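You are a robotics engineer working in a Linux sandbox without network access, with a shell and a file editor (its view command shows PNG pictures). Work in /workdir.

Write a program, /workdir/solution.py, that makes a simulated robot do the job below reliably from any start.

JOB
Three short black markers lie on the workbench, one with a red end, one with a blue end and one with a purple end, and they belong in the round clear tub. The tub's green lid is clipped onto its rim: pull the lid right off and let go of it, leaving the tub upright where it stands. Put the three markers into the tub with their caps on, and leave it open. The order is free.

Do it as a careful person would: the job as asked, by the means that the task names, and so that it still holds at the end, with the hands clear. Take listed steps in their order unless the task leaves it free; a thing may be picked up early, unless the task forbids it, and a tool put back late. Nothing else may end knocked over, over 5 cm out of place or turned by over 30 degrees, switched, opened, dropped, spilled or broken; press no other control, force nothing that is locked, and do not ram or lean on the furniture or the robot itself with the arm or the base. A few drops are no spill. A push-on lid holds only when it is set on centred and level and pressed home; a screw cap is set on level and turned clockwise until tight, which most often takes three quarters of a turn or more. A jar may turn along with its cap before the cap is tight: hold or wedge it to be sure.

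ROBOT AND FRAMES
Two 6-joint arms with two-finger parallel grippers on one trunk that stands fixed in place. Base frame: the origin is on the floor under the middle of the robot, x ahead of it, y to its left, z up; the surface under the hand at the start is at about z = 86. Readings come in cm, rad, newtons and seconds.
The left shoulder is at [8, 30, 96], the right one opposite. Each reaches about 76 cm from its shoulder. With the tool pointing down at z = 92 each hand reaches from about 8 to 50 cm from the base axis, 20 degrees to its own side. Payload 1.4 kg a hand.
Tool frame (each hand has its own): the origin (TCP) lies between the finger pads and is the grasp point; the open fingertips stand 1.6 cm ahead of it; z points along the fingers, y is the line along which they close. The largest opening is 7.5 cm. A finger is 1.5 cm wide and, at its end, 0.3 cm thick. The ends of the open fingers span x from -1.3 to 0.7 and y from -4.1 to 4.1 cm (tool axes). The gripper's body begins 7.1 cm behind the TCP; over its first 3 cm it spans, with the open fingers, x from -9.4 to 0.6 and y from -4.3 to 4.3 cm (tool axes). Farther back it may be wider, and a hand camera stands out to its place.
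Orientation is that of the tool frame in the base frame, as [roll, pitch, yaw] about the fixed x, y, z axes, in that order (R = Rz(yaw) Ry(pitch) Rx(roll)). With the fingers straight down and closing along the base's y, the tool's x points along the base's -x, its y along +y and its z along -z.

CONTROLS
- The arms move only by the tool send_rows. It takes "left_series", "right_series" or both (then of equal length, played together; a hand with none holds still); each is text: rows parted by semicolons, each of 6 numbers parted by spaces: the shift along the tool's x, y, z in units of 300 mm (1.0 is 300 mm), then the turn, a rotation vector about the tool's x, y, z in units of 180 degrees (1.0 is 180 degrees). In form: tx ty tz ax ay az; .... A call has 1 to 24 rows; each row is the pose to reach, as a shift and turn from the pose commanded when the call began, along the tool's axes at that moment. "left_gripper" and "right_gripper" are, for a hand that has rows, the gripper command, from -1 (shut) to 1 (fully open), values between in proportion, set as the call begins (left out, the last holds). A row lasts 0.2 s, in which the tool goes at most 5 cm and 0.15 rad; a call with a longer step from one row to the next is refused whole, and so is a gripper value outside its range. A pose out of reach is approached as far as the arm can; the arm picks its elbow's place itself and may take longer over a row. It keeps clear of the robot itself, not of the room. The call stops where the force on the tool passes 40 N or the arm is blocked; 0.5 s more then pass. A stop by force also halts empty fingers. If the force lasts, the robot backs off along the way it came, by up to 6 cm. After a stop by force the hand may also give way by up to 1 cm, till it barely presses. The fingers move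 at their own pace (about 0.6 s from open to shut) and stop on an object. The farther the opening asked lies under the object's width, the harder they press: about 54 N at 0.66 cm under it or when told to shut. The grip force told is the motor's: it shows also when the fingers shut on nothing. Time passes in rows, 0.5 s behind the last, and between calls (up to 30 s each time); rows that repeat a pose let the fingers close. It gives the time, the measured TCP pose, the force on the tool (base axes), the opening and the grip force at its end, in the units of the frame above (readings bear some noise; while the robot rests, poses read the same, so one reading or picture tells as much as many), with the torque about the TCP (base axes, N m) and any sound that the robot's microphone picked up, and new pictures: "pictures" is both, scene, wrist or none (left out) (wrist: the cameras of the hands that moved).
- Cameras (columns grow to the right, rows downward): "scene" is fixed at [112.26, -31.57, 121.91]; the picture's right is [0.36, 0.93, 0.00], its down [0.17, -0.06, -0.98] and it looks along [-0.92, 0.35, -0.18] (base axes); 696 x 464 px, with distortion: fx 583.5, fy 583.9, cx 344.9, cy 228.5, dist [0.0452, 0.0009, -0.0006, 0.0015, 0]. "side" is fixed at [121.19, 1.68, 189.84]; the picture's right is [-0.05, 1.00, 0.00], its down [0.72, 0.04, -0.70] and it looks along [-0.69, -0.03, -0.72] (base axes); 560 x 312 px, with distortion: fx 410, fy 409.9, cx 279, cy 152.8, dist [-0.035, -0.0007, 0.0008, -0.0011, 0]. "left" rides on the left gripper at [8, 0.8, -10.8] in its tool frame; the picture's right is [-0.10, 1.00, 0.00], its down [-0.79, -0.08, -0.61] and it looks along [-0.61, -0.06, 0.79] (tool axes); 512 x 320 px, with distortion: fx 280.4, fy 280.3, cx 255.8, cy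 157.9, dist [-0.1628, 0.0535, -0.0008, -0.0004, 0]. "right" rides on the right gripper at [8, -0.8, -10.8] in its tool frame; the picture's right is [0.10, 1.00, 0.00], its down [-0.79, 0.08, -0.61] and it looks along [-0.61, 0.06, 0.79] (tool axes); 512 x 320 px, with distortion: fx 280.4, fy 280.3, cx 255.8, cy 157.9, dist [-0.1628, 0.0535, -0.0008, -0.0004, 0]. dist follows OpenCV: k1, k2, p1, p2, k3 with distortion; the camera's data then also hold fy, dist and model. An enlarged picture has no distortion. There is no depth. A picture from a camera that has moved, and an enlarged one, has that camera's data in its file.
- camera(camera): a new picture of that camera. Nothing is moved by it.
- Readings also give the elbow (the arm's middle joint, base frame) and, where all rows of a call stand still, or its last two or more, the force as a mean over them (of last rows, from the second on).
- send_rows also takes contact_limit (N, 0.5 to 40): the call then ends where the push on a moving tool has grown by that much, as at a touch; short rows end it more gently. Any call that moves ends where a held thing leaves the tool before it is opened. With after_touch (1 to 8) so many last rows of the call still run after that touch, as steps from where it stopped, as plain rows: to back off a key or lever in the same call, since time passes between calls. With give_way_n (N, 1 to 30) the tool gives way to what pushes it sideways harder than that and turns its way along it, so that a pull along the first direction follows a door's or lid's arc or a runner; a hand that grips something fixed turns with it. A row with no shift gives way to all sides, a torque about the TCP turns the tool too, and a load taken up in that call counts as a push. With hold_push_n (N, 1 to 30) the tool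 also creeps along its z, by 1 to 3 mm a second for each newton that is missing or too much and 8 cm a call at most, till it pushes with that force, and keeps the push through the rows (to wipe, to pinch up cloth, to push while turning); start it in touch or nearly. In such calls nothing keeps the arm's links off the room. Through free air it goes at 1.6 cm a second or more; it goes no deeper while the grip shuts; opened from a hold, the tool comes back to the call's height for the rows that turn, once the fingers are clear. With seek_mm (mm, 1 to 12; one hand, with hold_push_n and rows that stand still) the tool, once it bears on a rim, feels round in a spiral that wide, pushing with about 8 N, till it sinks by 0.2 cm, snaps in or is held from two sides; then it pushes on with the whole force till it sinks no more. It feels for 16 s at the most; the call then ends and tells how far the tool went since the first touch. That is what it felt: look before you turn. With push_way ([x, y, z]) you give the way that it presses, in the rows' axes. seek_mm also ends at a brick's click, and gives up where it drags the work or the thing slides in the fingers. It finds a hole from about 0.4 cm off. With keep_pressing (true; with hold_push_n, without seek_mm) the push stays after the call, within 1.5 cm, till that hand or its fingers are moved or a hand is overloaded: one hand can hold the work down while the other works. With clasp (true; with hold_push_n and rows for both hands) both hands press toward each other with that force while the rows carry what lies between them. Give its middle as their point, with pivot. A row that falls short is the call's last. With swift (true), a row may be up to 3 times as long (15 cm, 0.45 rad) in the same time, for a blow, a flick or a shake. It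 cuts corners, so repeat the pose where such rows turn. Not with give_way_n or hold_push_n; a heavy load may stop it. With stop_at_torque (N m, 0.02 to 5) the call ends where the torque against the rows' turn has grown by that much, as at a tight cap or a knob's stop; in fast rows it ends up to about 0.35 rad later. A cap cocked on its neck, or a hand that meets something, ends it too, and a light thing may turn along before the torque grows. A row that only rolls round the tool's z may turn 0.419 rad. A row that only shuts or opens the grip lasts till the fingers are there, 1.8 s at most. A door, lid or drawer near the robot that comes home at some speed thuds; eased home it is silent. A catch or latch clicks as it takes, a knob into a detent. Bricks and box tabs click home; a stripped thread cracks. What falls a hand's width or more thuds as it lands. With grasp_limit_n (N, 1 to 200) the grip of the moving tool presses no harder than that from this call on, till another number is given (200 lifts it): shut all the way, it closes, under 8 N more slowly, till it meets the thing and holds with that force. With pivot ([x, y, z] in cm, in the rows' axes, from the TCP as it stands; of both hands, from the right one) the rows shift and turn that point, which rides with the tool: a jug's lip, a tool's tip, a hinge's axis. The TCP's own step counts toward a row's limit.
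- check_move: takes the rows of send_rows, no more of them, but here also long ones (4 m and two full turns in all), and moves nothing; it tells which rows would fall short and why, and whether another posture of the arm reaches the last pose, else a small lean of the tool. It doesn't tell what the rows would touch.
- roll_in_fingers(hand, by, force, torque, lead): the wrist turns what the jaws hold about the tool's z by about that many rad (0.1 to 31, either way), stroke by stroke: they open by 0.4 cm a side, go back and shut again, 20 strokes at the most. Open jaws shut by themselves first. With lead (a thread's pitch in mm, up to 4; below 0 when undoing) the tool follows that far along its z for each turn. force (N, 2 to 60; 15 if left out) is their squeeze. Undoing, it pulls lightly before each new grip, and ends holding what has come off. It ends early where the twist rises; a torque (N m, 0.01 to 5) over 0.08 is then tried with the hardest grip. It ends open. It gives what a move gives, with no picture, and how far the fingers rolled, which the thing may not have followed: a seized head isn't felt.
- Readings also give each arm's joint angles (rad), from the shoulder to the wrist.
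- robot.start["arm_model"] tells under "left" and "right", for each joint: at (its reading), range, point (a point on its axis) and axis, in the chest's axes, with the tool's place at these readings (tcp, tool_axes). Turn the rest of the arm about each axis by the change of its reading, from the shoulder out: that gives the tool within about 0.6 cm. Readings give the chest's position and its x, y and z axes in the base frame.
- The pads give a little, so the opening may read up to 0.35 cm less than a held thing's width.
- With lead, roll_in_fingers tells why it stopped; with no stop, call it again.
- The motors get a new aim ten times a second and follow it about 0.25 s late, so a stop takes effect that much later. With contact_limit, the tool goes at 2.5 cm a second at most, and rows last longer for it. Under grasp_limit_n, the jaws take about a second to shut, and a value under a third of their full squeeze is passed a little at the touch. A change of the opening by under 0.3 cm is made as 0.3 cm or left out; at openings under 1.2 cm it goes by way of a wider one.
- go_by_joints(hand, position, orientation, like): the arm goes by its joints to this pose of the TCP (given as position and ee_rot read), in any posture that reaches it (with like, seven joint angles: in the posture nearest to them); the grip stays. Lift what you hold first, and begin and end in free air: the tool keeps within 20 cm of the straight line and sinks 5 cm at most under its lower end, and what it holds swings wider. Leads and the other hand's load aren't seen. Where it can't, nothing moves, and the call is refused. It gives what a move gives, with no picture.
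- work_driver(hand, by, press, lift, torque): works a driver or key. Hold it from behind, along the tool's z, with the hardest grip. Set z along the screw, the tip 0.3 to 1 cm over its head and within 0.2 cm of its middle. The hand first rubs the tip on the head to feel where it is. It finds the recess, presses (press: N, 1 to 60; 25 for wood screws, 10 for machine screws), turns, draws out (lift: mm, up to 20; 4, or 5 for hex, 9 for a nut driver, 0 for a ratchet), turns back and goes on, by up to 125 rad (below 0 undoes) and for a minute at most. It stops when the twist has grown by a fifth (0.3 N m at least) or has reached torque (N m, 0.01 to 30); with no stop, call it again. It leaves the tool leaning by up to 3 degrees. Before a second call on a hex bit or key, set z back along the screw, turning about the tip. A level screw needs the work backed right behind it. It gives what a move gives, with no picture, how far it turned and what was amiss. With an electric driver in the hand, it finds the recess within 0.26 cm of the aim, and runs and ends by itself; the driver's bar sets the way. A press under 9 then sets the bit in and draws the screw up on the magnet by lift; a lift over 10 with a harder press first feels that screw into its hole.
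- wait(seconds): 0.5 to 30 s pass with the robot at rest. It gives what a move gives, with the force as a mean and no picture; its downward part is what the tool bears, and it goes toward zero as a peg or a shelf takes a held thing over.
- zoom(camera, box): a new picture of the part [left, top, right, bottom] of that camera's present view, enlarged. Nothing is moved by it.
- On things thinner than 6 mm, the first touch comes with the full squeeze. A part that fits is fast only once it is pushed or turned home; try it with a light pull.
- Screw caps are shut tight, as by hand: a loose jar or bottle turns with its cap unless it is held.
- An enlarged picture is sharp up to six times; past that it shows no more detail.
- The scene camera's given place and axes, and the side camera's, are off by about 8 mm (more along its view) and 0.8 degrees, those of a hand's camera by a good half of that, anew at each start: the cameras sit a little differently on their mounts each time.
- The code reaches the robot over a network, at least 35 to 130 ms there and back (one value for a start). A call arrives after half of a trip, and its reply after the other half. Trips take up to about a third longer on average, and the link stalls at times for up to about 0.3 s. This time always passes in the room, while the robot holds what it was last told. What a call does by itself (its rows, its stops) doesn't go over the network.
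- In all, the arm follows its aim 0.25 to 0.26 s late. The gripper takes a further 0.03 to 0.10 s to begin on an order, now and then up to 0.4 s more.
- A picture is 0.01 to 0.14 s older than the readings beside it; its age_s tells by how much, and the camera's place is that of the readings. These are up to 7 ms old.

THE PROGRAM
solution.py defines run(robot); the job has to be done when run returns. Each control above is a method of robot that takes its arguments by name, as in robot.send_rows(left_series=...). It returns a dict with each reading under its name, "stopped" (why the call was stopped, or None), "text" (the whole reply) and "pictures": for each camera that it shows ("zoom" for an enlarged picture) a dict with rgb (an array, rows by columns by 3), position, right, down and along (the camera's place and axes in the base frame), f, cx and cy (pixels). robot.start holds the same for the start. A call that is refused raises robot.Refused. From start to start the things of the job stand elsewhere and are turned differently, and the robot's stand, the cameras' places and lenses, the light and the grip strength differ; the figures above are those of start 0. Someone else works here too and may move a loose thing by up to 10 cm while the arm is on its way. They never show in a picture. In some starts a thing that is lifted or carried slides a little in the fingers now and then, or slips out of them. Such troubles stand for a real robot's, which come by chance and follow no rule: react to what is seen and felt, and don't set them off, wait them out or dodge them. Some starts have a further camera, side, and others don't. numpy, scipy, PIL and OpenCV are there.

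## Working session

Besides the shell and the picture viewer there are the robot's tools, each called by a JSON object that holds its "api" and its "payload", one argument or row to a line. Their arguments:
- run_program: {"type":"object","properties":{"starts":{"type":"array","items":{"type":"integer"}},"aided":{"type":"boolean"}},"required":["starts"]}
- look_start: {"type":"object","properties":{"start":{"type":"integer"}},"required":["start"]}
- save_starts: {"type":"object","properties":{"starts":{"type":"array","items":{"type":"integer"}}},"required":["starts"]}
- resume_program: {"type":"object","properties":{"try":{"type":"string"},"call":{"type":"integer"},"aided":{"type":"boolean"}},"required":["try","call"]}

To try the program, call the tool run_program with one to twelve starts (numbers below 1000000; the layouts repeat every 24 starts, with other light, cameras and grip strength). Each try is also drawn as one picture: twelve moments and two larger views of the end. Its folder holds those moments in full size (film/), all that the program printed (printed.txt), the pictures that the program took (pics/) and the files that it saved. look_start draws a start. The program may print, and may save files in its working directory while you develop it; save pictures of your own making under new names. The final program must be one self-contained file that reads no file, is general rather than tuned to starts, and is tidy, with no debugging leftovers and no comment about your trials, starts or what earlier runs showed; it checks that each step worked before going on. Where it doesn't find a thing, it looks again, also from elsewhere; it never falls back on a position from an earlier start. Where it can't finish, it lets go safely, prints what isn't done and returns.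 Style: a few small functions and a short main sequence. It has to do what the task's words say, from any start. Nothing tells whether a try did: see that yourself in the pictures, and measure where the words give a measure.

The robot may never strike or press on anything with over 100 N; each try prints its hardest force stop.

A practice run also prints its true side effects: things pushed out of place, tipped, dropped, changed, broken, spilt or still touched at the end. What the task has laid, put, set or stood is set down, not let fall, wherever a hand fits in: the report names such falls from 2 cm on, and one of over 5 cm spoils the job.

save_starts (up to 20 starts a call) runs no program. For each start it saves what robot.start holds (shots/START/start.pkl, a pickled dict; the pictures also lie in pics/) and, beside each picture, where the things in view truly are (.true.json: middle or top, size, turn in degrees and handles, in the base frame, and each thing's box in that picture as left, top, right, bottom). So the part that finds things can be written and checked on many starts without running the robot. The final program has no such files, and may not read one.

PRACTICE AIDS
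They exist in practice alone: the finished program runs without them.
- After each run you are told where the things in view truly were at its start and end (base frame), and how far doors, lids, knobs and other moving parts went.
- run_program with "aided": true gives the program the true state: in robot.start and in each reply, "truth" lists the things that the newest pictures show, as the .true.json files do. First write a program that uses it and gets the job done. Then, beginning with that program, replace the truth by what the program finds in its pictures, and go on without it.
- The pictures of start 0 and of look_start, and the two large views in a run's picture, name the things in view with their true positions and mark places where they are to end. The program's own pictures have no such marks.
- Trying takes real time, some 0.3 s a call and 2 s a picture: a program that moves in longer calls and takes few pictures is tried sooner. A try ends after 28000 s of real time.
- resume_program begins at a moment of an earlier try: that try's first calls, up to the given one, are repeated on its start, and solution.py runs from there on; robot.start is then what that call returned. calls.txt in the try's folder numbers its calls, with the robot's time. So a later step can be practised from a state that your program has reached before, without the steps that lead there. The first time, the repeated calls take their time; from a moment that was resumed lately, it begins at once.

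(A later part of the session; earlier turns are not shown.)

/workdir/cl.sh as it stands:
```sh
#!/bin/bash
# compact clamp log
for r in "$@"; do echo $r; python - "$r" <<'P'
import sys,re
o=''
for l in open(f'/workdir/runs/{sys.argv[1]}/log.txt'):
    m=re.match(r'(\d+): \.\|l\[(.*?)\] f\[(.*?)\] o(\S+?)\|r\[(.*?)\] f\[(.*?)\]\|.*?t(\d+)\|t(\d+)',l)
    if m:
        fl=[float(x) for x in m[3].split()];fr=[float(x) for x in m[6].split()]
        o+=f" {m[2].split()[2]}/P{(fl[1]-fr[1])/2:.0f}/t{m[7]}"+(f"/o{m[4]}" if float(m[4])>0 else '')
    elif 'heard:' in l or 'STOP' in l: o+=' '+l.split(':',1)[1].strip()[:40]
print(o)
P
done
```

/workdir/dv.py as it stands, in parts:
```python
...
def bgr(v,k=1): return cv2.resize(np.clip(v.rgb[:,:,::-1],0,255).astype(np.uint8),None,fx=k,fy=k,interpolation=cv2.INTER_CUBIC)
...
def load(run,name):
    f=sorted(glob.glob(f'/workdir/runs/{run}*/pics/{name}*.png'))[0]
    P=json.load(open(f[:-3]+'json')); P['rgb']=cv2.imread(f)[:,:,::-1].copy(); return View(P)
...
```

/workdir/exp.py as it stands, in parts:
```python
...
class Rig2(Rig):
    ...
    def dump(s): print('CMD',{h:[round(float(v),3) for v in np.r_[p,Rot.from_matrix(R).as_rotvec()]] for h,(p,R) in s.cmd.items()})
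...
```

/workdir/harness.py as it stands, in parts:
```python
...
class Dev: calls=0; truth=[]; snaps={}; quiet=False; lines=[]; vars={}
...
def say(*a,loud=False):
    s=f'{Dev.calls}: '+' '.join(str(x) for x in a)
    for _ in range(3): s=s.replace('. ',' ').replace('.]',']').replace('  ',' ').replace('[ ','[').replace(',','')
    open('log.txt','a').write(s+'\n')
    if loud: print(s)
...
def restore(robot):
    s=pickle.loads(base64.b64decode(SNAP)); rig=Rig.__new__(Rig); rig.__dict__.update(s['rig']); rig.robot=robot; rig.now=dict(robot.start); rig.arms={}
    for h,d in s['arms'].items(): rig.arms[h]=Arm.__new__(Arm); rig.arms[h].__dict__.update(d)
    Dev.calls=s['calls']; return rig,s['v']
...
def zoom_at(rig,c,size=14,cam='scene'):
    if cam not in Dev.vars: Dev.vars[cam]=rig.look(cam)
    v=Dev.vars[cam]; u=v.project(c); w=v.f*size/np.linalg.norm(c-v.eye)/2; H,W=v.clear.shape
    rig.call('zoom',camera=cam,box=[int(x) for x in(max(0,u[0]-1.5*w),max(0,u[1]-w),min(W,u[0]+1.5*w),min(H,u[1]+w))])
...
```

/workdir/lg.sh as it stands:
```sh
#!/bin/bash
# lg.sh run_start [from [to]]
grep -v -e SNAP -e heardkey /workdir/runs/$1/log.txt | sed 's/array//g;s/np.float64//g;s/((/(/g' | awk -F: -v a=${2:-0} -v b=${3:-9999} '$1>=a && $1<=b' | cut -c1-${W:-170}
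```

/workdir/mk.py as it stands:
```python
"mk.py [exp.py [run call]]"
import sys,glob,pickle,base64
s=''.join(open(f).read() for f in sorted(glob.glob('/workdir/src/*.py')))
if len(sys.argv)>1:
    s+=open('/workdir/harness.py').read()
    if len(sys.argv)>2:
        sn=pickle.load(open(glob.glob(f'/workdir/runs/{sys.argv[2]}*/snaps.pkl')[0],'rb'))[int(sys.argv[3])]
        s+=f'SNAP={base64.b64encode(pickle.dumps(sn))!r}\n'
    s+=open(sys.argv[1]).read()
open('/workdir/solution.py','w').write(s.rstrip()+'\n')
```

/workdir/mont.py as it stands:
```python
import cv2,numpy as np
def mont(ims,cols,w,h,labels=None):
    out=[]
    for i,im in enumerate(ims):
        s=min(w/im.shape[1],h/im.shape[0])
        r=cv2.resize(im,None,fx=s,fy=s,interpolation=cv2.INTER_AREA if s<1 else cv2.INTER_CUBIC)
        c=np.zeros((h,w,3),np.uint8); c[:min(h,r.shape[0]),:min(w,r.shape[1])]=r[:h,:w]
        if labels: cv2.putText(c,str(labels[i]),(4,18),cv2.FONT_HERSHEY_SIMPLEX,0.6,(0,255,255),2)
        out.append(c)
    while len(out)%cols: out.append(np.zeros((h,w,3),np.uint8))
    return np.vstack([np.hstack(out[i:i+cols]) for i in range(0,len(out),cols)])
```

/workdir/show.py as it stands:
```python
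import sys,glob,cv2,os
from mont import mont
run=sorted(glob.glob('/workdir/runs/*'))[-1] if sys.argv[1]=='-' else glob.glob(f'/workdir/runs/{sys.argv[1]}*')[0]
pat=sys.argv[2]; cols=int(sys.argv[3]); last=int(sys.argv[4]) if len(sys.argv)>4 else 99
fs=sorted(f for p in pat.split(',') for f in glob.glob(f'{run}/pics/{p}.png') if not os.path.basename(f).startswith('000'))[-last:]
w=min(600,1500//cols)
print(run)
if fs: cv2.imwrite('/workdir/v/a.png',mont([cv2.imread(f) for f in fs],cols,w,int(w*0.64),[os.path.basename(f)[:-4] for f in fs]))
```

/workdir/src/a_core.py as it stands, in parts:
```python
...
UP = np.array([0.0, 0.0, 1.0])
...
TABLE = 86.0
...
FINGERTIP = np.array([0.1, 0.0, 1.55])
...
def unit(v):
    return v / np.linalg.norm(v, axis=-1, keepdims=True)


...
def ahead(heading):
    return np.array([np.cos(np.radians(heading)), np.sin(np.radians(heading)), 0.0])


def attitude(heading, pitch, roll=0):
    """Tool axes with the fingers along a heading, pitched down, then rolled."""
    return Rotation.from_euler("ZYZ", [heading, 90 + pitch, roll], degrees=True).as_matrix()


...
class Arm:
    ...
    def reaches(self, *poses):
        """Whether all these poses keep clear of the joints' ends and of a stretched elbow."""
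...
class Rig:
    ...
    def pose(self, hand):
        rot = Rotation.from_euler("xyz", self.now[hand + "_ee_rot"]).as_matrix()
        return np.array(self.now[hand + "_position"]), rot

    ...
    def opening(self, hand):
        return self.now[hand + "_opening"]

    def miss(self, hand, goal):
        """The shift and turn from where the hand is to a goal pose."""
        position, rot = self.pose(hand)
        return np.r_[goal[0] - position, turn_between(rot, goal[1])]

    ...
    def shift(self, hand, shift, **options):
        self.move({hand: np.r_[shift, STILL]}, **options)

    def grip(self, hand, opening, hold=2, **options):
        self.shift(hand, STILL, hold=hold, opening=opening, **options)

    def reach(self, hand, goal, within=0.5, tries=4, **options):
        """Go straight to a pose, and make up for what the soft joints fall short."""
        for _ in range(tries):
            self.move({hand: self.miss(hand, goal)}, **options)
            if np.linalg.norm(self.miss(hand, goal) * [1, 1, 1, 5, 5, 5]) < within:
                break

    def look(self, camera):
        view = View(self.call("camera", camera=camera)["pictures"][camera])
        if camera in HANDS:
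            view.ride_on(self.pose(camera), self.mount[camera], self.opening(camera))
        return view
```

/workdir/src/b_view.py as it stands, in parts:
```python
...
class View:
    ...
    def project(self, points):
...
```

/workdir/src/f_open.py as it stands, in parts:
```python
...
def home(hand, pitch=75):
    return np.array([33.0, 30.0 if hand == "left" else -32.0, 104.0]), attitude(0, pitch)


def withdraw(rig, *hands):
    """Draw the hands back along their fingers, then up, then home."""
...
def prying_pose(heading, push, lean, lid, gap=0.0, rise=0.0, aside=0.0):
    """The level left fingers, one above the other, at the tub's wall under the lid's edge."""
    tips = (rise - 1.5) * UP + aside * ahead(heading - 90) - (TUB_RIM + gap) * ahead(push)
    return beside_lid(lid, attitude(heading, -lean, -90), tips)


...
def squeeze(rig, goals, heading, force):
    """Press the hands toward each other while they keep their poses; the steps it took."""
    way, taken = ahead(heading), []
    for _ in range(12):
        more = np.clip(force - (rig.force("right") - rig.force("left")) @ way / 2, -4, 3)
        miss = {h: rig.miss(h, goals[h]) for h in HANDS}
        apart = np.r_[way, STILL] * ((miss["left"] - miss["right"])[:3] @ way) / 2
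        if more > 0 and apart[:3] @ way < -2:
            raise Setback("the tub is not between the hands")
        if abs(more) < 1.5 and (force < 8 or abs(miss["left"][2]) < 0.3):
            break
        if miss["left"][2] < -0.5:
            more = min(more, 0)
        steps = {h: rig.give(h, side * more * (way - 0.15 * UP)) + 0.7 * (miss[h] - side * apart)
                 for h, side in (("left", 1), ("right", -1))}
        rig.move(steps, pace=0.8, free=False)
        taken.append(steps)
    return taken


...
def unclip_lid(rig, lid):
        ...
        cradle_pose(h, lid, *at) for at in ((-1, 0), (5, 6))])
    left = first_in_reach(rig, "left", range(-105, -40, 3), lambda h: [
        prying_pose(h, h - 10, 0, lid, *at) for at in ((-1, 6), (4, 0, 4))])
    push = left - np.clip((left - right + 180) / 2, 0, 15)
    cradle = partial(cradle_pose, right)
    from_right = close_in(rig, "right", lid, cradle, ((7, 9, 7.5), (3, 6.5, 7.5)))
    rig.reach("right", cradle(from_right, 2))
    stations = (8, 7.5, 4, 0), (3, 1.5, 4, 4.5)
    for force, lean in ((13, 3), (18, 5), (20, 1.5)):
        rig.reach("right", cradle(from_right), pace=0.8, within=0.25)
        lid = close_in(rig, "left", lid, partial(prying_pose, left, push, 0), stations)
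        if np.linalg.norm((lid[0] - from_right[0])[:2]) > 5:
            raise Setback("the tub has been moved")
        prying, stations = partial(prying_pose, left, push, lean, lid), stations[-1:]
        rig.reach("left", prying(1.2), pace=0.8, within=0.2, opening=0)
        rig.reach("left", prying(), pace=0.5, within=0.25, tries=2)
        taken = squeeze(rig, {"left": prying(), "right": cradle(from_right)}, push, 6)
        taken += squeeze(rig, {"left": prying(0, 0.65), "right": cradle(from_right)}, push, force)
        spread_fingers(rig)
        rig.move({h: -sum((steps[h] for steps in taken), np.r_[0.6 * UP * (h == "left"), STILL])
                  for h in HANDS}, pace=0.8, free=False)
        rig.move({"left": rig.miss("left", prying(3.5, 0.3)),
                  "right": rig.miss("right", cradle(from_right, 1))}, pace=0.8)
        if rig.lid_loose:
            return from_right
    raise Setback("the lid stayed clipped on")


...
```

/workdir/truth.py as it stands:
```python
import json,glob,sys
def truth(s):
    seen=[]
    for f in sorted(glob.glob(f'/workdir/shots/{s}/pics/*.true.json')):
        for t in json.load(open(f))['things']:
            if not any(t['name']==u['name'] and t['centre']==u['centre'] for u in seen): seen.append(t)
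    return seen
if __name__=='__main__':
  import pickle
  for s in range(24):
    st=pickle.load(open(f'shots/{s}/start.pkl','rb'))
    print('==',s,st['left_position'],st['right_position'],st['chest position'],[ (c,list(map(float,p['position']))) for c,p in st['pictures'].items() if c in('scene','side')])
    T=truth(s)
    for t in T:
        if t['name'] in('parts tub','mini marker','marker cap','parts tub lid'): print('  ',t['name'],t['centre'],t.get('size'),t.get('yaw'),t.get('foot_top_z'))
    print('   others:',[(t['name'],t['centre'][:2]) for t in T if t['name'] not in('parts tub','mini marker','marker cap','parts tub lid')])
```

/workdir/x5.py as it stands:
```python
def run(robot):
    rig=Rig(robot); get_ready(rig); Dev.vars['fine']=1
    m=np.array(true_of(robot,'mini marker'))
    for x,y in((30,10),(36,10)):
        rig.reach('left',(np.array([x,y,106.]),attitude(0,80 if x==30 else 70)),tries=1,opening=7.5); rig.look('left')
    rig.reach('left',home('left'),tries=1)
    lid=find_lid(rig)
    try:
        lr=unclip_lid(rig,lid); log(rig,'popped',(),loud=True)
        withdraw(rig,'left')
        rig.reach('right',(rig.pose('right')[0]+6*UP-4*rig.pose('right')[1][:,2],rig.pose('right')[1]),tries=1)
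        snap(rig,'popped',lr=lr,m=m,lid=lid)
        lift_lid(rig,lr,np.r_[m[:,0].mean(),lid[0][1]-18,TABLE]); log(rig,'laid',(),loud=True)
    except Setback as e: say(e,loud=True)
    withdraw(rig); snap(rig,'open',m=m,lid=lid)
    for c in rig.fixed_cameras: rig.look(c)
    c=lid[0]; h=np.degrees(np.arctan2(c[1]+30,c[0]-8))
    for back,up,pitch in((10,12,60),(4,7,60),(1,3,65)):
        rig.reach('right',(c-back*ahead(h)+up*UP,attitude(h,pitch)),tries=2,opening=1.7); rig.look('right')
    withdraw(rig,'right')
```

{"api": "run_program", "payload": {
  "starts": [13,4,7,10],
  "aided": true
}}

```text
start 13: the program ran to its end; ended at 119 s after 77 calls; force stops 0; side effects: none; picture: runs/024_start13/film.png
truly, at the start (base frame, cm): parts tub middle [47.4, -21.8, 91.5], turned 62.0 degrees; mini marker middle [52.3, -5.0, 86.9], turned -90.0 degrees; mini marker middle [58.3, 1.0, 86.9], turned -90.0 degrees; mini marker middle [52.3, 8.0, 86.9], turned -90.0 degrees; parts tub lid middle [47.4, -21.8, 96.7], turned 62.0 degrees; marker cap middle [49.3, 8.0, 86.9], turned -90.0 degrees; marker cap middle [49.3, -5.0, 86.9], turned -90.0 degrees; marker cap middle [55.3, 1.0, 86.9], turned -90.0 degrees; model gear middle [77.5, 19.2, 86.3], turned -84.0 degrees; printed roller middle [77.8, 36.4, 89.5], turned -90.0 degrees; model kit runner middle [76.0, 16.0, 86.3], turned -84.0 degrees; model wheel middle [74.7, 13.3, 86.3], turned -84.0 degrees; thick printed peg middle [70.5, -34.5, 87.5], turned -90.0 degrees; slotted bracket middle [78.2, 44.5, 88.2], slid to 0.0 (shut -0.5, open 0.5); printed peg middle [72.0, -29.5, 87.5], turned -90.0 degrees; printed hook middle [73.1, -41.6, 86.4], turned -140.0 degrees
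truly, at the end (base frame, cm): parts tub middle [47.7, -21.2, 91.5], turned 62.0 degrees; mini marker middle [52.3, -5.0, 86.9], turned -90.0 degrees; mini marker middle [58.3, 1.0, 86.9], turned -90.0 degrees; mini marker middle [52.3, 8.0, 86.9], turned -90.0 degrees; parts tub lid middle [53.6, -42.0, 86.5], turned 33.0 degrees; marker cap middle [49.3, 8.0, 86.9], turned -90.0 degrees; marker cap middle [49.3, -5.0, 86.9], turned -90.0 degrees; marker cap middle [55.3, 1.0, 86.9], turned -90.0 degrees; thick printed peg middle [70.5, -34.5, 87.5], turned -90.0 degrees; printed peg middle [72.0, -29.5, 87.5], turned -90.0 degrees
truly, parts that move: slotted bracket slides from -5 (shut) to 5 (open) mm: 0 at the start, 0 to 0 on the way, 0 at the end
42: popped|tub[47.1 -22.0 91.5]t0|lid[47.0 -22.0 96.8]t0
62: laid|tub[47.7 -21.2 91.5]t0|lid[53.6 -42.0 86.5]t0

start 4: the program ran to its end; ended at 155 s after 109 calls; force stops 0; side effects: none; picture: runs/024_start4/film.png
truly, at the start (base frame, cm): parts tub middle [46.2, -25.0, 91.5], turned 2.0 degrees; mini marker middle [47.3, 0.0, 86.9], turned -90.0 degrees; mini marker middle [53.3, 6.0, 86.9], turned -90.0 degrees; mini marker middle [47.3, 13.0, 86.9], turned -90.0 degrees; marker cap middle [44.3, 13.0, 86.9], turned -90.0 degrees; parts tub lid middle [46.2, -25.0, 96.7], turned 2.0 degrees; marker cap middle [50.3, 6.0, 86.9], turned -90.0 degrees; marker cap middle [44.3, 0.0, 86.9], turned -90.0 degrees; model kit runner middle [71.0, 21.0, 86.3], turned -84.0 degrees; model gear middle [72.5, 24.2, 86.3], turned -84.0 degrees; model wheel middle [69.7, 18.3, 86.3], turned -84.0 degrees; thick printed peg middle [65.5, -29.5, 87.5], turned -90.0 degrees; printed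 roller middle [72.8, 41.4, 89.5], turned -90.0 degrees; printed peg middle [67.0, -24.5, 87.5], turned -90.0 degrees; slotted bracket middle [73.2, 49.5, 88.2], slid to 0.0 (shut -0.5, open 0.5); index card middle [68.5, 3.5, 86.1], turned -87.0 degrees
truly, at the end (base frame, cm): parts tub middle [46.8, -24.6, 91.5], turned 2.0 degrees; mini marker middle [47.1, 0.4, 86.9], turned -89.0 degrees; mini marker middle [53.2, 8.4, 86.8], turned -83.0 degrees; mini marker middle [47.3, 13.0, 86.9], turned -90.0 degrees; marker cap middle [44.3, 13.0, 86.9], turned -90.0 degrees; parts tub lid middle [50.3, -44.0, 86.5], turned -19.0 degrees; marker cap middle [50.3, 8.0, 86.8], turned -83.0 degrees; marker cap middle [44.1, 0.3, 86.9], turned -89.0 degrees; thick printed peg middle [65.5, -29.5, 87.5], turned -90.0 degrees; printed peg middle [67.0, -24.5, 87.5], turned -90.0 degrees; model kit runner middle [71.0, 21.0, 86.3], turned -84.0 degrees; model wheel middle [69.7, 18.3, 86.3], turned -84.0 degrees; model gear middle [72.5, 24.2, 86.3], turned -84.0 degrees; index card middle [68.0, -11.5, 86.1], turned -94.0 degrees; printed roller middle [72.8, 41.4, 89.5], turned -90.0 degrees
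truly, parts that move: slotted bracket slides from -5 (shut) to 5 (open) mm: 0 at the start, 0 to 0 on the way, 0 at the end; bent steel tab turns from -20 (shut) to 70 (open) degrees: 40 at the start, 40 to 40 on the way, 40 at the end
75: popped|tub[46.4 -25.6 91.5]t0|lid[46.3 -25.5 96.8]t0
95: laid|tub[46.8 -24.6 91.5]t0|lid[50.3 -44.0 86.5]t0

start 7: the program ran to its end; ended at 132 s after 91 calls; force stops 0; side effects: none; picture: runs/024_start7/film.png
truly, at the start (base frame, cm): parts tub middle [57.0, -20.2, 91.5], turned -86.0 degrees; mini marker middle [47.3, -5.0, 86.9], turned -90.0 degrees; mini marker middle [53.3, 1.0, 86.9], turned -90.0 degrees; mini marker middle [47.3, 8.0, 86.9], turned -90.0 degrees; parts tub lid middle [57.0, -20.2, 96.7], turned -86.0 degrees; marker cap middle [44.3, 8.0, 86.9], turned -90.0 degrees; marker cap middle [44.3, -5.0, 86.9], turned -90.0 degrees; thick printed peg middle [65.5, -34.5, 87.5], turned -90.0 degrees; printed peg middle [67.0, -29.5, 87.5], turned -90.0 degrees; printed hook middle [68.1, -41.6, 86.4], turned -140.0 degrees; marker cap middle [50.3, 1.0, 86.9], turned -90.0 degrees; index card middle [68.0, -16.5, 86.1], turned -94.0 degrees; bent steel tab middle [72.2, 32.0, 88.7], turned to 40.0 degrees (shut -20.0, open 70.0); printed roller middle [72.8, 36.4, 89.5], turned -90.0 degrees; model gear middle [72.5, 19.2, 86.3], turned -84.0 degrees; model kit runner middle [71.0, 16.0, 86.3], turned -84.0 degrees
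truly, at the end (base frame, cm): parts tub middle [58.3, -19.8, 91.5], turned -81.0 degrees; mini marker middle [47.3, -5.0, 86.9], turned -90.0 degrees; mini marker middle [53.3, 1.0, 86.9], turned -90.0 degrees; mini marker middle [47.3, 8.0, 86.9], turned -90.0 degrees; parts tub lid middle [50.2, -38.3, 86.5], turned -100.0 degrees; marker cap middle [44.3, 8.0, 86.9], turned -90.0 degrees; marker cap middle [44.3, -5.0, 86.9], turned -90.0 degrees; thick printed peg middle [65.5, -34.5, 87.5], turned -90.0 degrees; marker cap middle [50.3, 1.0, 86.9], turned -90.0 degrees; printed peg middle [67.0, -29.5, 87.5], turned -90.0 degrees; printed hook middle [68.1, -41.6, 86.4], turned -140.0 degrees; bent steel tab middle [72.2, 32.0, 88.7], turned to 40.0 degrees (shut -20.0, open 70.0); printed roller middle [72.8, 36.4, 89.5], turned -90.0 degrees; index card middle [68.0, -16.5, 86.1], turned -94.0 degrees; model gear middle [72.5, 19.2, 86.3], turned -84.0 degrees; model kit runner middle [71.0, 16.0, 86.3], turned -84.0 degrees
truly, parts that move: bent steel tab turns from -20 (shut) to 70 (open) degrees: 40 at the start, 40 to 40 on the way, 40 at the end
50: popped|tub[57.8 -20.5 91.5]t0|lid[57.7 -20.5 96.8]t0
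74: laid|tub[58.3 -19.8 91.5]t0|lid[50.2 -38.3 86.5]t0

start 10: the program ran to its end; ended at 138 s after 92 calls; force stops 0; side effects: none; picture: runs/024_start10/film.png
truly, at the start (base frame, cm): parts tub middle [44.2, -10.6, 91.5], turned 87.0 degrees; mini marker middle [42.3, 0.0, 86.9], turned -90.0 degrees; mini marker middle [48.3, 6.0, 86.9], turned -90.0 degrees; mini marker middle [42.3, 13.0, 86.9], turned -90.0 degrees; marker cap middle [39.3, 13.0, 86.9], turned -90.0 degrees; thick printed peg middle [60.5, -29.5, 87.5], turned -90.0 degrees; parts tub lid middle [44.2, -10.6, 96.7], turned 87.0 degrees; printed peg middle [62.0, -24.5, 87.5], turned -90.0 degrees; printed hook middle [63.1, -36.6, 86.4], turned -140.0 degrees; marker cap middle [45.3, 6.0, 86.9], turned -90.0 degrees; model kit runner middle [66.0, 21.0, 86.3], turned -84.0 degrees; index card middle [63.0, -11.5, 86.1], turned -94.0 degrees; marker cap middle [39.3, 0.0, 86.9], turned -90.0 degrees; printed hook middle [70.1, -27.9, 86.4], turned -65.0 degrees; printed test cube middle [71.0, -38.5, 87.0], turned -75.0 degrees; slotted bracket middle [68.2, 49.5, 88.2], slid to 0.0 (shut -0.5, open 0.5)
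truly, at the end (base frame, cm): parts tub middle [44.7, -9.3, 91.5], turned 87.0 degrees; mini marker middle [42.3, 0.0, 86.9], turned -90.0 degrees; mini marker middle [48.3, 6.0, 86.9], turned -90.0 degrees; mini marker middle [42.3, 13.0, 86.9], turned -90.0 degrees; parts tub lid middle [44.6, -31.1, 86.5], turned 44.0 degrees; marker cap middle [39.3, 13.0, 86.9], turned -90.0 degrees; marker cap middle [45.3, 6.0, 86.9], turned -90.0 degrees; marker cap middle [39.3, 0.0, 86.9], turned -90.0 degrees; thick printed peg middle [60.5, -29.5, 87.5], turned -90.0 degrees; bent steel tab middle [67.2, 37.0, 88.7], turned to 40.0 degrees (shut -20.0, open 70.0); printed peg middle [62.0, -24.5, 87.5], turned -90.0 degrees; model kit runner middle [66.0, 21.0, 86.3], turned -84.0 degrees; model gear middle [67.5, 24.2, 86.3], turned -84.0 degrees; model wheel middle [64.7, 18.3, 86.3], turned -84.0 degrees; printed hook middle [63.1, -36.6, 86.4], turned -140.0 degrees; index card middle [63.0, -11.5, 86.1], turned -94.0 degrees
truly, parts that move: slotted bracket slides from -5 (shut) to 5 (open) mm: 0 at the start, 0 to 0 on the way, 0 at the end; bench scale tare button slides from 0 (shut) to 2 (open) mm: -0 at the start, -0 to -0 on the way, -0 at the end; bent steel tab turns from -20 (shut) to 70 (open) degrees: 40 at the start, 40 to 40 on the way, 40 at the end
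49: popped|tub[44.2 -10.7 91.5]t0|lid[44.2 -10.7 96.8]t0
75: laid|tub[44.7 -9.3 91.5]t0|lid[44.6 -31.1 86.5]t0
```

```bash
cd /workdir && ./cl.sh 024_start13 024_start4 024_start7 024_start10; grep -h -e ' see ' -e '|l\[' runs/024_start4/log.txt | grep -v ': \.' | sed -n '14,22p' | sed 's/array//g'| cut -c1-120; cp runs/024_start4/log.txt /tmp/l4
for r in 13 4 7 10; do grep SNAP runs/024_start$r/log.txt | tr '\n' ' '; done
```

```text
024_start13
 95.2/P4/t0 95.3/P4/t0 95.3/P8/t0 95.4/P12/t1 95.8/P12/t2 95.8/P14/t3 96/P12/t4 heard: pop 96.6/P12/t4/o1.3 96.6/P12/t2/o2.1 95.1/P2/t0/o2.1 104.8/P-0/t0/o2.1
024_start4
 95.1/P3/t0 95/P6/t0 95.1/P10/t0 95.1/P10/t0 95.5/P13/t2 95.4/P10/t1 95.7/P14/t3 95.6/P11/t2 95.6/P12/t3 95.7/P12/t3 96.4/P12/t7 96.8/P10/t10 96.8/P8/t10 96.6/P9/t9 96.9/P12/t8/o1.2 97/P11/t10/o1.7 96.9/P10/t9/o2.3 97/P12/t8/o3.0 96.1/P0/t3/o3.0 95.5/P4/t0 95.5/P5/t1 95.4/P10/t1 95.5/P10/t0 95.5/P14/t0 95.5/P18/t0 95.5/P16/t0 95.6/P16/t0 95.6/P18/t0 95.9/P17/t2 heard: pop 96.1/P17/t0/o1.3 96.3/P14/t0/o2.1 95.6/P2/t0/o2.1 STOP stopped in row 3 (left hand): the a 104.7/P1/t0/o2.1
024_start7
 96.5/P5/t0 96.5/P2/t1 96.5/P10/t1 96.5/P4/t0 96.5/P6/t0 96.6/P8/t0 96.5/P12/t0 96.6/P14/t0 96.8/P15/t1 96.8/P10/t1 97/P13/t2 heard: pop 97.2/P12/t1/o1.2 97.4/P13/t1/o2.1 96.8/P-0/t0/o2.1 104.5/P0/t0/o2.1
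024_start10
 94.6/P2/t0 94.6/P5/t0 94.6/P8/t0 94.6/P11/t0 94.7/P13/t0 94.8/P13/t0 94.9/P14/t1 95.2/P12/t3 heard: pop 96.2/P12/t6/o1.3 96.3/P12/t4/o2.1 95.1/P1/t0/o2.1 104.1/P-0/t0/o2.1
35: m[-0.1 -0 -0.1]|l[48.3 -18.4 95.5] a[-102 -3 1] f[-3 4 1] o0.0|tub[46.2 -25.3 91.5]t0|lid[46.2 -25.3 96.7]t0
57: m[-0 -0 -0.2]|l[45.4 -14.7 97.2] a[-102 0 1] f[4 -2 -3] o4.5|tub[46.2 -25.4 91.5]t0|lid[46.2 -25.4 96.7]t0
58: see (([46 -25.4 97.1]) ([1 -0]))
60: m[-0 0 -0.1]|l[48.6 -17.7 95.5] a[-102 -5 1] f[7 -3 -1] o0.0|tub[46.2 -25.4 91.5]t0|lid[46.2 -25.4 96.7]t0
61: m[-0.1 -0.1 -0.1]|l[48.3 -18.6 95.5] a[-102 -5 1] f[-5 4 3] o0.0|tub[46.2 -25.6 91.5]t0|lid[46.2 -25.6 96.7]t0
77: m[-0.2 0 0.5]|l[49.5 -12.5 103.5] a[-103 -5 2] f[2 -0 -2] o2.1|tub[46.4 -25.6 91.5]t0|lid[46.3 -25.5 96.8]t0
78: m[-0 0.1 -0.8]|l[33 29.9 104.8] a[-2 75 -0] f[2 -0 2] o2.1|tub[46.4 -25.6 91.5]t0|lid[46.3 -25.5 96.8]t0
82: see (([45.8 -25.4 95.7]) ([-3 5]))
84: see (([45.9 -25 95.9]) ([-4 5]))
46: SNAP popped 65: SNAP open 79: SNAP popped 98: SNAP open 54: SNAP popped 77: SNAP open 53: SNAP popped 78: SNAP open 
```

```bash
cd /workdir && python - <<'E'
p='src/f_open.py'; s=open(p).read()
s=s.replace('(force < 8 or abs(miss["left"][2]) < 0.3)','(force < 8 or -0.5 < miss["left"][2] < 0.2)')
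s=s.replace("for force, lean in ((13, 3), (18, 5), (20, 1.5)):","for force, tilt in ((13, 0.5), (18, 0.3), (20, 0.8)):")
s=s.replace("partial(prying_pose, left, push, lean, lid)","partial(prying_pose, left, push, 3, lid)")
s=s.replace('''        taken = squeeze(rig, {"left": prying(), "right": cradle(from_right)}, push, 6)
        taken += squeeze(rig, {"left": prying(0, 0.65), "right": cradle(from_right)}, push, force)
''','''        goals = {"left": prying(), "right": cradle(from_right)}
        taken = squeeze(rig, goals, push, 6)
        goals["left"] = prying(0, tilt - rig.miss("left", prying())[2])
        taken += squeeze(rig, goals, push, force)
''')
s=s.replace('rig.miss("left", prying(3.5, 0.3))','rig.miss("left", prying_pose(left, push, 0, lid, 3.5, 0.5))')
open(p,'w').write(s)
E
cat > x7.py <<'E'
def near(name,p):
    c=[t for t in Dev.truth if t['name']==name]
    return min(c,key=lambda t:np.linalg.norm(np.array(t['centre'])-p)) if c else None
def run(robot):
    rig,v=restore(robot); rig.look('scene')
    tub=np.array(near('parts tub',0)['centre'])
    for m,hand,depth in zip(sorted(v['m'],key=lambda c:c[1]),('right','left','left'),(-1,3,6)):
        R=attitude(0,65); tips=np.r_[m[:2],TABLE]
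        for up in(10,5):
            rig.reach(hand,(tips-R@FINGERTIP-up*R[:,2],R),opening=4.5,tries=2); rig.look(hand)
        rig.reach(hand,(tips-R@FINGERTIP-1.2*UP,R),pace=.6,tries=1); rig.look(hand)
        rig.grip(hand,0,hold=6,grasp_limit_n=15); rig.shift(hand,4*UP); rig.look(hand); rig.shift(hand,11*UP); rig.look('scene')
        say('held',rig.opening(hand),near('mini marker',rig.pose(hand)[0]),loud=True)
        R=attitude(0 if hand=='right' else -35,70)
        rig.reach(hand,(np.r_[tub[:2],103],R),tries=2); rig.look(hand)
        for z in (100,98,96.9-depth):
            rig.look('scene'); t=near('mini marker',rig.pose(hand)[0]); d=np.r_[tub[:2]+.35*ahead(0 if hand=='right' else -35),z-.7]-t['centre']
            rig.reach(hand,(rig.pose(hand)[0]+d,R),pace=.7,within=.3,tries=2)
        rig.look(hand); rig.look('scene'); say('let go',near('mini marker',rig.pose(hand)[0])['centre'],near('parts tub',0)['centre'],loud=True)
        rig.grip(hand,2.6,hold=4); rig.look(hand); rig.shift(hand,(depth+6)*UP,pace=1); rig.look(hand); withdraw(rig,hand)
E
python mk.py x7.py 024_start10 78
```

```text
(no output)
```

{"api": "resume_program", "payload": {
  "try": "024_start10",
  "call": 78,
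  "aided": true
}}

```text
start 10: the program crashed; ended at 141 s after 13 calls; force stops 0; side effects: tub was pushed out of place; tub is still touched; picture: runs/025_start10/film.png
truly, at the start (base frame, cm): parts tub middle [44.2, -10.6, 91.5], turned 87.0 degrees; mini marker middle [42.3, 0.0, 86.9], turned -90.0 degrees; mini marker middle [48.3, 6.0, 86.9], turned -90.0 degrees; mini marker middle [42.3, 13.0, 86.9], turned -90.0 degrees; marker cap middle [39.3, 13.0, 86.9], turned -90.0 degrees; thick printed peg middle [60.5, -29.5, 87.5], turned -90.0 degrees; parts tub lid middle [44.2, -10.6, 96.7], turned 87.0 degrees; printed peg middle [62.0, -24.5, 87.5], turned -90.0 degrees; printed hook middle [63.1, -36.6, 86.4], turned -140.0 degrees; marker cap middle [45.3, 6.0, 86.9], turned -90.0 degrees; model kit runner middle [66.0, 21.0, 86.3], turned -84.0 degrees; index card middle [63.0, -11.5, 86.1], turned -94.0 degrees; marker cap middle [39.3, 0.0, 86.9], turned -90.0 degrees; printed hook middle [70.1, -27.9, 86.4], turned -65.0 degrees; printed test cube middle [71.0, -38.5, 87.0], turned -75.0 degrees; slotted bracket middle [68.2, 49.5, 88.2], slid to 0.0 (shut -0.5, open 0.5)
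truly, at the end (base frame, cm): parts tub middle [39.4, -8.9, 91.8], turned 91.0 degrees; mini marker middle [42.3, 0.0, 86.9], turned -90.0 degrees; mini marker middle [48.3, 6.0, 86.9], turned -90.0 degrees; mini marker middle [42.3, 13.0, 86.9], turned -90.0 degrees; marker cap middle [39.3, 0.0, 86.9], turned -90.0 degrees; marker cap middle [45.3, 6.0, 86.9], turned -90.0 degrees; marker cap middle [39.3, 13.0, 86.9], turned -90.0 degrees; index card middle [63.0, -11.5, 86.1], turned -94.0 degrees; index card middle [63.5, 3.5, 86.1], turned -87.0 degrees; parts tub lid middle [44.6, -31.1, 86.5], turned 44.0 degrees; printed peg middle [62.0, -24.5, 87.5], turned -90.0 degrees; thick printed peg middle [60.5, -29.5, 87.5], turned -90.0 degrees; model wheel middle [64.7, 18.3, 86.3], turned -84.0 degrees; index card middle [74.0, 3.0, 86.1], turned -97.0 degrees; printed base plate middle [73.5, -13.5, 86.6], turned -86.0 degrees; model kit runner middle [66.0, 21.0, 86.3], turned -84.0 degrees
truly, parts that move: slotted bracket slides from -5 (shut) to 5 (open) mm: 0 at the start, 0 to 0 on the way, 0 at the end; bench scale tare button slides from 0 (shut) to 2 (open) mm: -0 at the start, -0 to -0 on the way, -0 at the end
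Traceback (most recent call last):
  File "solution.py", line 682, in run
    rig.grip(hand,0,hold=6,grasp_limit_n=15); rig.shift(hand,4*UP); rig.look(hand); rig.shift(hand,11*UP); rig.look('scene')
                                                                                    ~~~~~~~~~^^^^^^^^^^^^
  File "solution.py", line 198, in shift
    self.move({hand: np.r_[shift, STILL]}, **options)
    ~~~~~~~~~^^^^^^^^^^^^^^^^^^^^^^^^^^^^^^^^^^^^^^^^
  File "solution.py", line 660, in _dmove
    try: _move(self,steps,*a,**k)
         ~~~~~^^^^^^^^^^^^^^^^^^^
  File "solution.py", line 195, in move
    raise Setback(stopped.split(";")[0])
<run_path>.Setback: stopped in row 4 (right hand): the held thing left the tool
```

```bash
cd /workdir && ./lg.sh 025_start10; python show.py 025_start10 '*' 3 6; python - <<'E'
from dv import *
for s in range(24):
    T=truth(s); tub=np.array([t['centre'] for t in T if t['name']=='parts tub'][0])
    m=np.array(sorted([t['centre'] for t in T if t['name']=='mini marker'],key=lambda c:c[1]))
    print(s,m[0,:2].round().astype(int),(tub[:2]-m[0,:2]).round().astype(int),end='; ')
E
```

```text
81: m[-2 -3.5 -0 ]|r[39.5 3.5 96.5] a[-5 64 -2] f[7 9 4] o4.5|tub[45.2 -3.1 93.3]t37|lid[44.6 -31.1 86.5]t0
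84: m[-0.7 -0.8 -1.6]|r[40.3 0.8 93.5] a[9 62 4] f[-3 -0 8] o4.5|tub[44.2 -4.9 93.3]t38|lid[44.6 -31.1 86.5]t0
86: m[-0.4 -0.2 -4.2]|r[42.1 0.2 90.4] a[2 62 1] f[-6 -2 26] o4.5|tub[44.5 -5.4 92.9]t22|lid[44.6 -31.1 86.5]t0
91: STOP stopped in row 4 (right hand): the held thing left the tool; the comma
/workdir/runs/025_start10
0 [47  0] [  3 -12]; 1 [42  0] [  7 -17]; 2 [42  0] [  2 -26]; 3 [52  0] [  7 -10]; 4 [47  0] [ -1 -25]; 5 [52  0] [  4 -12]; 6 [42  0] [ 6 -9]; 7 [47 -5] [ 10 -15]; 8 [47  0] [  6 -16]; 9 [47  5] [  1 -13]; 10 [42  0] [  2 -11]; 11 [52  0] [ -2 -23]; 12 [47 -5] [  0 -18]; 13 [52 -5] [ -5 -17]; 14 [47  5] [  5 -20]; 15 [57  0] [ -5 -12]; 16 [52 -5] [  2 -10]; 17 [47  0] [  7 -22]; 18 [52  0] [ -3 -14]; 19 [42  5] [ -2 -14]; 20 [52 -5] [  9 -10]; 21 [47 10] [  6 -27]; 22 [47  0] [  7 -27]; 23 [42  0] [  6 -22]; 
```

View /workdir/v/a.png

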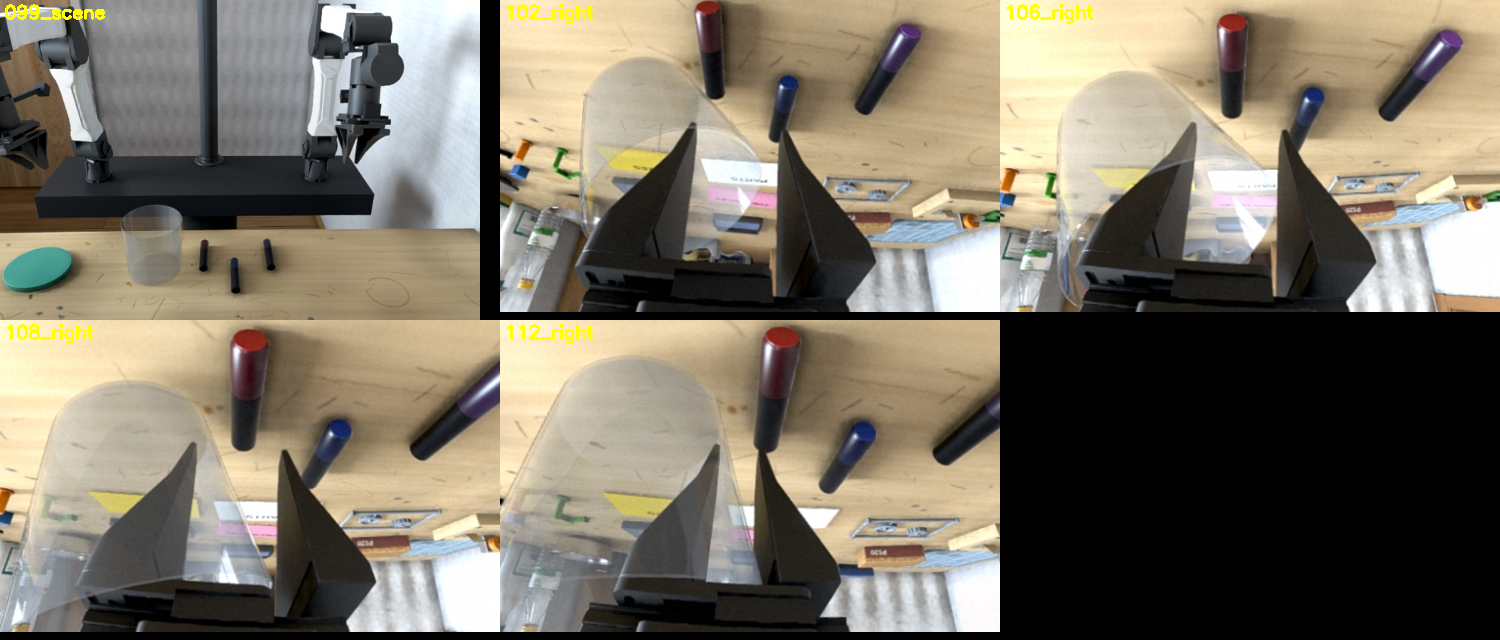

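```bash
cd /workdir && python - <<'E'
s=open('x7.py').read()
s=s.replace("    tub=np.array(near('parts tub',0)['centre'])\n","""    tub=np.array(near('parts tub',0)['centre'])
    rig.reach('right',(np.array([40,-25,108.]),attitude(0,90,0)),opening=1.7); poses=[]
    for roll in(0,90):
        rig.reach('right',(np.array([40,-25,108.]),attitude(0,90,roll))); zoom_at(rig,rig.pose('right')[0]+7*UP,24); poses.append(rig.pose('right'))
    pickle.dump(poses,open('poses.pkl','wb')); rig.reach('right',home('right'))
""")
s=s.replace("""sorted(v['m'],key=lambda c:c[1]),('right','left','left'),(-1,3,6))""","""sorted(v['m'],key=lambda c:-c[1])[:2],('left','left'),(3,6))""")
s=s.replace("        for up in(10,5):\n","        rig.reach(hand,(np.r_[m[0]-6,m[1],103],R),tries=1)\n        for up in(10,5):\n")
open('x7.py','w').write(s)
E
python mk.py x7.py 024_start10 78
```

```text
(no output)
```

{"api": "resume_program", "payload": {
  "try": "024_start10",
  "call": 78,
  "aided": true
}}

```text
start 10: the program crashed; ended at 165 s after 37 calls; force stops 0; side effects: marker purple is still touched; marker purple/cap is still touched; picture: runs/026_start10/film.png
truly, at the start (base frame, cm): parts tub middle [44.2, -10.6, 91.5], turned 87.0 degrees; mini marker middle [42.3, 0.0, 86.9], turned -90.0 degrees; mini marker middle [48.3, 6.0, 86.9], turned -90.0 degrees; mini marker middle [42.3, 13.0, 86.9], turned -90.0 degrees; marker cap middle [39.3, 13.0, 86.9], turned -90.0 degrees; thick printed peg middle [60.5, -29.5, 87.5], turned -90.0 degrees; parts tub lid middle [44.2, -10.6, 96.7], turned 87.0 degrees; printed peg middle [62.0, -24.5, 87.5], turned -90.0 degrees; printed hook middle [63.1, -36.6, 86.4], turned -140.0 degrees; marker cap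 middle [45.3, 6.0, 86.9], turned -90.0 degrees; model kit runner middle [66.0, 21.0, 86.3], turned -84.0 degrees; index card middle [63.0, -11.5, 86.1], turned -94.0 degrees; marker cap middle [39.3, 0.0, 86.9], turned -90.0 degrees; printed hook middle [70.1, -27.9, 86.4], turned -65.0 degrees; printed test cube middle [71.0, -38.5, 87.0], turned -75.0 degrees; slotted bracket middle [68.2, 49.5, 88.2], slid to 0.0 (shut -0.5, open 0.5)
truly, at the end (base frame, cm): parts tub middle [44.7, -9.3, 91.5], turned 87.0 degrees; mini marker middle [42.3, 0.0, 86.9], turned -90.0 degrees; mini marker middle [48.3, 6.0, 86.9], turned -90.0 degrees; mini marker middle [44.4, -1.6, 101.5], turned -110.0 degrees; marker cap middle [41.6, -0.5, 101.6], turned -110.0 degrees; marker cap middle [39.3, 0.0, 86.9], turned -90.0 degrees; marker cap middle [45.3, 6.0, 86.9], turned -90.0 degrees; parts tub lid middle [44.6, -31.1, 86.5], turned 44.0 degrees; index card middle [63.5, 3.5, 86.1], turned -87.0 degrees; index card middle [63.0, -11.5, 86.1], turned -94.0 degrees; thick printed peg middle [60.5, -29.5, 87.5], turned -90.0 degrees; printed peg middle [62.0, -24.5, 87.5], turned -90.0 degrees; model wheel middle [64.7, 18.3, 86.3], turned -84.0 degrees; index card middle [74.0, 3.0, 86.1], turned -97.0 degrees; model kit runner middle [66.0, 21.0, 86.3], turned -84.0 degrees; printed base plate middle [73.5, -13.5, 86.6], turned -86.0 degrees
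truly, parts that move: slotted bracket slides from -5 (shut) to 5 (open) mm: 0 at the start, 0 to 0 on the way, 0 at the end; small socket screw turns from 0 (shut) to 200 (open) degrees: 0 at the start, 0 to 0 on the way, 0 at the end; bent steel tab turns from -20 (shut) to 70 (open) degrees: 40 at the start, 40 to 40 on the way, 40 at the end
111: held 1.68 {'name': 'mini marker' 'centre': [42.8 12.7 100.6] 'size': [1.7 1.7 7.5] 'yaw': -90.0 'tilt': 91 'foot_top_z': [99.4 101.8]}
Traceback (most recent call last):
  File "solution.py", line 692, in run
    rig.look('scene'); t=near('mini marker',rig.pose(hand)[0]); d=np.r_[tub[:2]+.35*ahead(0 if hand=='right' else -35),z-.7]-t['centre']
                                                                        ~~~~~~~^~~~~~~~~~~~~~~~~~~~~~~~~~~~~~~~~~~~~~~
ValueError: operands could not be broadcast together with shapes (2,) (3,)
```

```bash
cd /workdir && cat > t13.py <<'E'
from dv import *
poses=pickle.load(open('runs/026_start10/poses.pkl','rb'))
fs=sorted(glob.glob('runs/026_start10/pics/*zoom.png'))
ims=[]
for f,(p,R),ax in zip(fs,poses,(1,0)):
    v=load('026_start10',f.split('/')[-1][:-4]); print(v.rgb.shape,v.eye,(v.eye-p)@R)
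    im=np.clip((bgr(v)/255.)**.6*255,0,255).astype(np.uint8)
    for a in range(-12,13,2):
        for z in range(-20,3,2):
            X=np.zeros(3); X[ax]=a; X[2]=z
            u=v.project(p+R@X); cv2.circle(im,(int(u[0]),int(u[1])),2 if a%4==0 and z%4==0 else 1,(0,0,255) if a and z else (0,255,0),-1)
    h,w=im.shape[:2]; ims.append(im[:,int(w*.15):int(w*.85)])
cv2.imwrite('v/a.png',mont(ims,2,700,660))
E
python t13.py
```

```text
(460, 696, 3) [109.38   2.85 139.08] [-67.72  52.36 -25.68]
(460, 696, 3) [109.38   2.85 139.08] [36.4  49.04 59.89]
```

View /workdir/v/a.png

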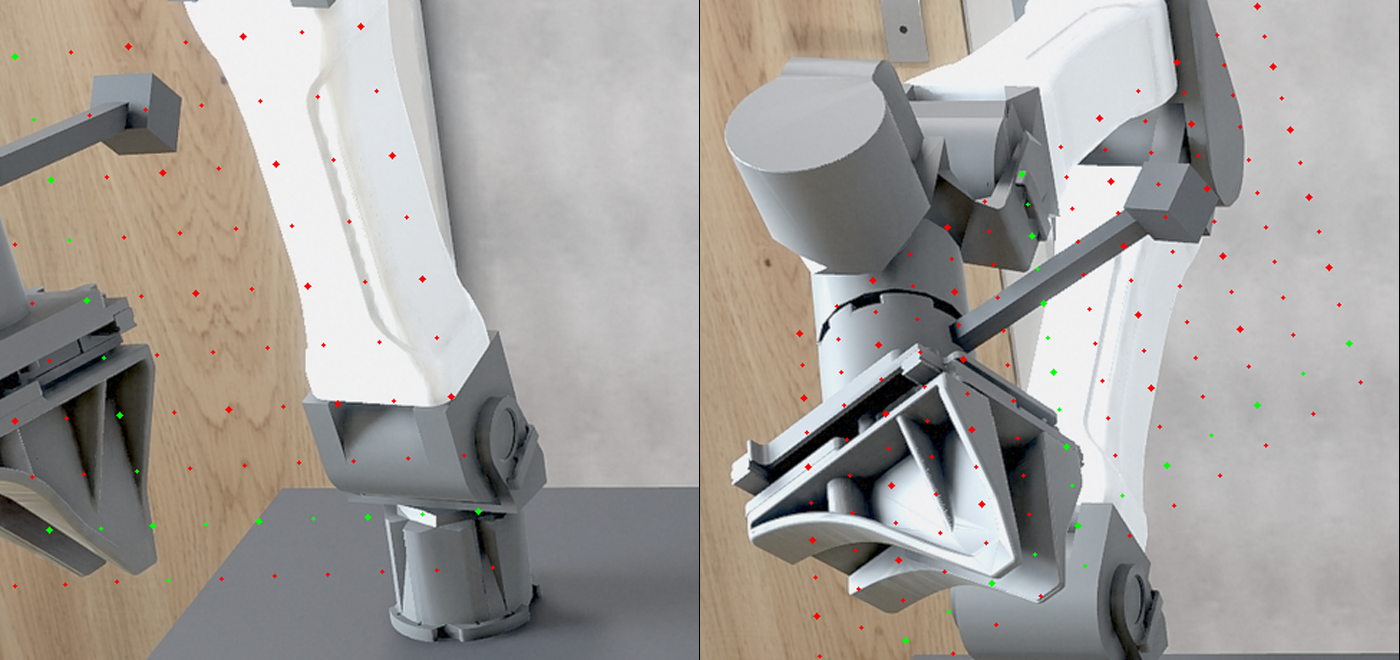

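```bash
cd /workdir && cat > x7.py <<'E'
def near(name,p):
    c=[t for t in Dev.truth if t['name']==name]
    return min(c,key=lambda t:np.linalg.norm(np.array(t['centre'])-p)) if c else None
def run(robot):
    rig,v=restore(robot); eye=rig.look('scene').eye; print(eye)
    tub=np.array(near('parts tub',0)['centre'])
    P=np.array([50,12,106.]); d=unit(eye-P); z=unit(np.cross(UP,d)); z*=-np.sign(z[1]); poses=[]
    for R in(np.c_[np.cross(d,z),d,z],np.c_[np.cross(-d,z),-d,z],np.c_[d,np.cross(z,d),z],np.c_[-d,np.cross(z,-d),z]):
        if rig.arms['left'].reaches((P,R)):
            rig.reach('left',(P,R),opening=1.7); zoom_at(rig,P-6*z,22); poses.append(rig.pose('left'))
    pickle.dump(poses,open('poses.pkl','wb')); rig.reach('left',home('left'))
    hand='right'
    for m,depth in zip(sorted(v['m'],key=lambda c:c[1]),(5,2.5,-1)):
        tips=np.r_[m[:2],TABLE]
        p=next((p for p in range(80,40,-5) if rig.arms[hand].reaches(*[(tips-attitude(0,p)@(FINGERTIP+[0,0,u]),attitude(0,p)) for u in (0,10)])),None)
        say('p',p,loud=True)
        if p is None: continue
        R=attitude(0,p)
        rig.reach(hand,(np.r_[m[0]-10,m[1],101],R),tries=1)
        for up in(10,5):
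            rig.reach(hand,(tips-R@FINGERTIP-up*R[:,2],R),opening=4.5,tries=2); rig.look(hand)
        rig.reach(hand,(tips-R@FINGERTIP-1.2*UP,R),pace=.6,tries=1); rig.look(hand)
        rig.grip(hand,0,hold=6,grasp_limit_n=15); rig.shift(hand,4*UP); rig.look(hand); rig.reach(hand,(np.r_[m[0]-8,m[1],101],R),tries=1)
        R=attitude(10,p)
        rig.reach(hand,(np.r_[tub[:2]-[4,0],101],R),tries=2); rig.look(hand)
        for z in (100,98,96.9-depth):
            rig.look('scene'); t=near('mini marker',rig.pose(hand)[0]); d=np.r_[tub[:2]+.35*ahead(10)[:2],z-.7]-t['centre']
            rig.reach(hand,(rig.pose(hand)[0]+d,R),pace=.7,within=.3,tries=2)
        rig.look(hand); rig.look('scene'); say('let go',near('mini marker',rig.pose(hand)[0])['centre'],near('parts tub',0)['centre'],loud=True)
        rig.grip(hand,2.6,hold=4); rig.look(hand); rig.shift(hand,(depth+5)*UP-2*ahead(10),pace=1); rig.look(hand)
E
python mk.py x7.py 024_start7 77
```

```text
(no output)
```

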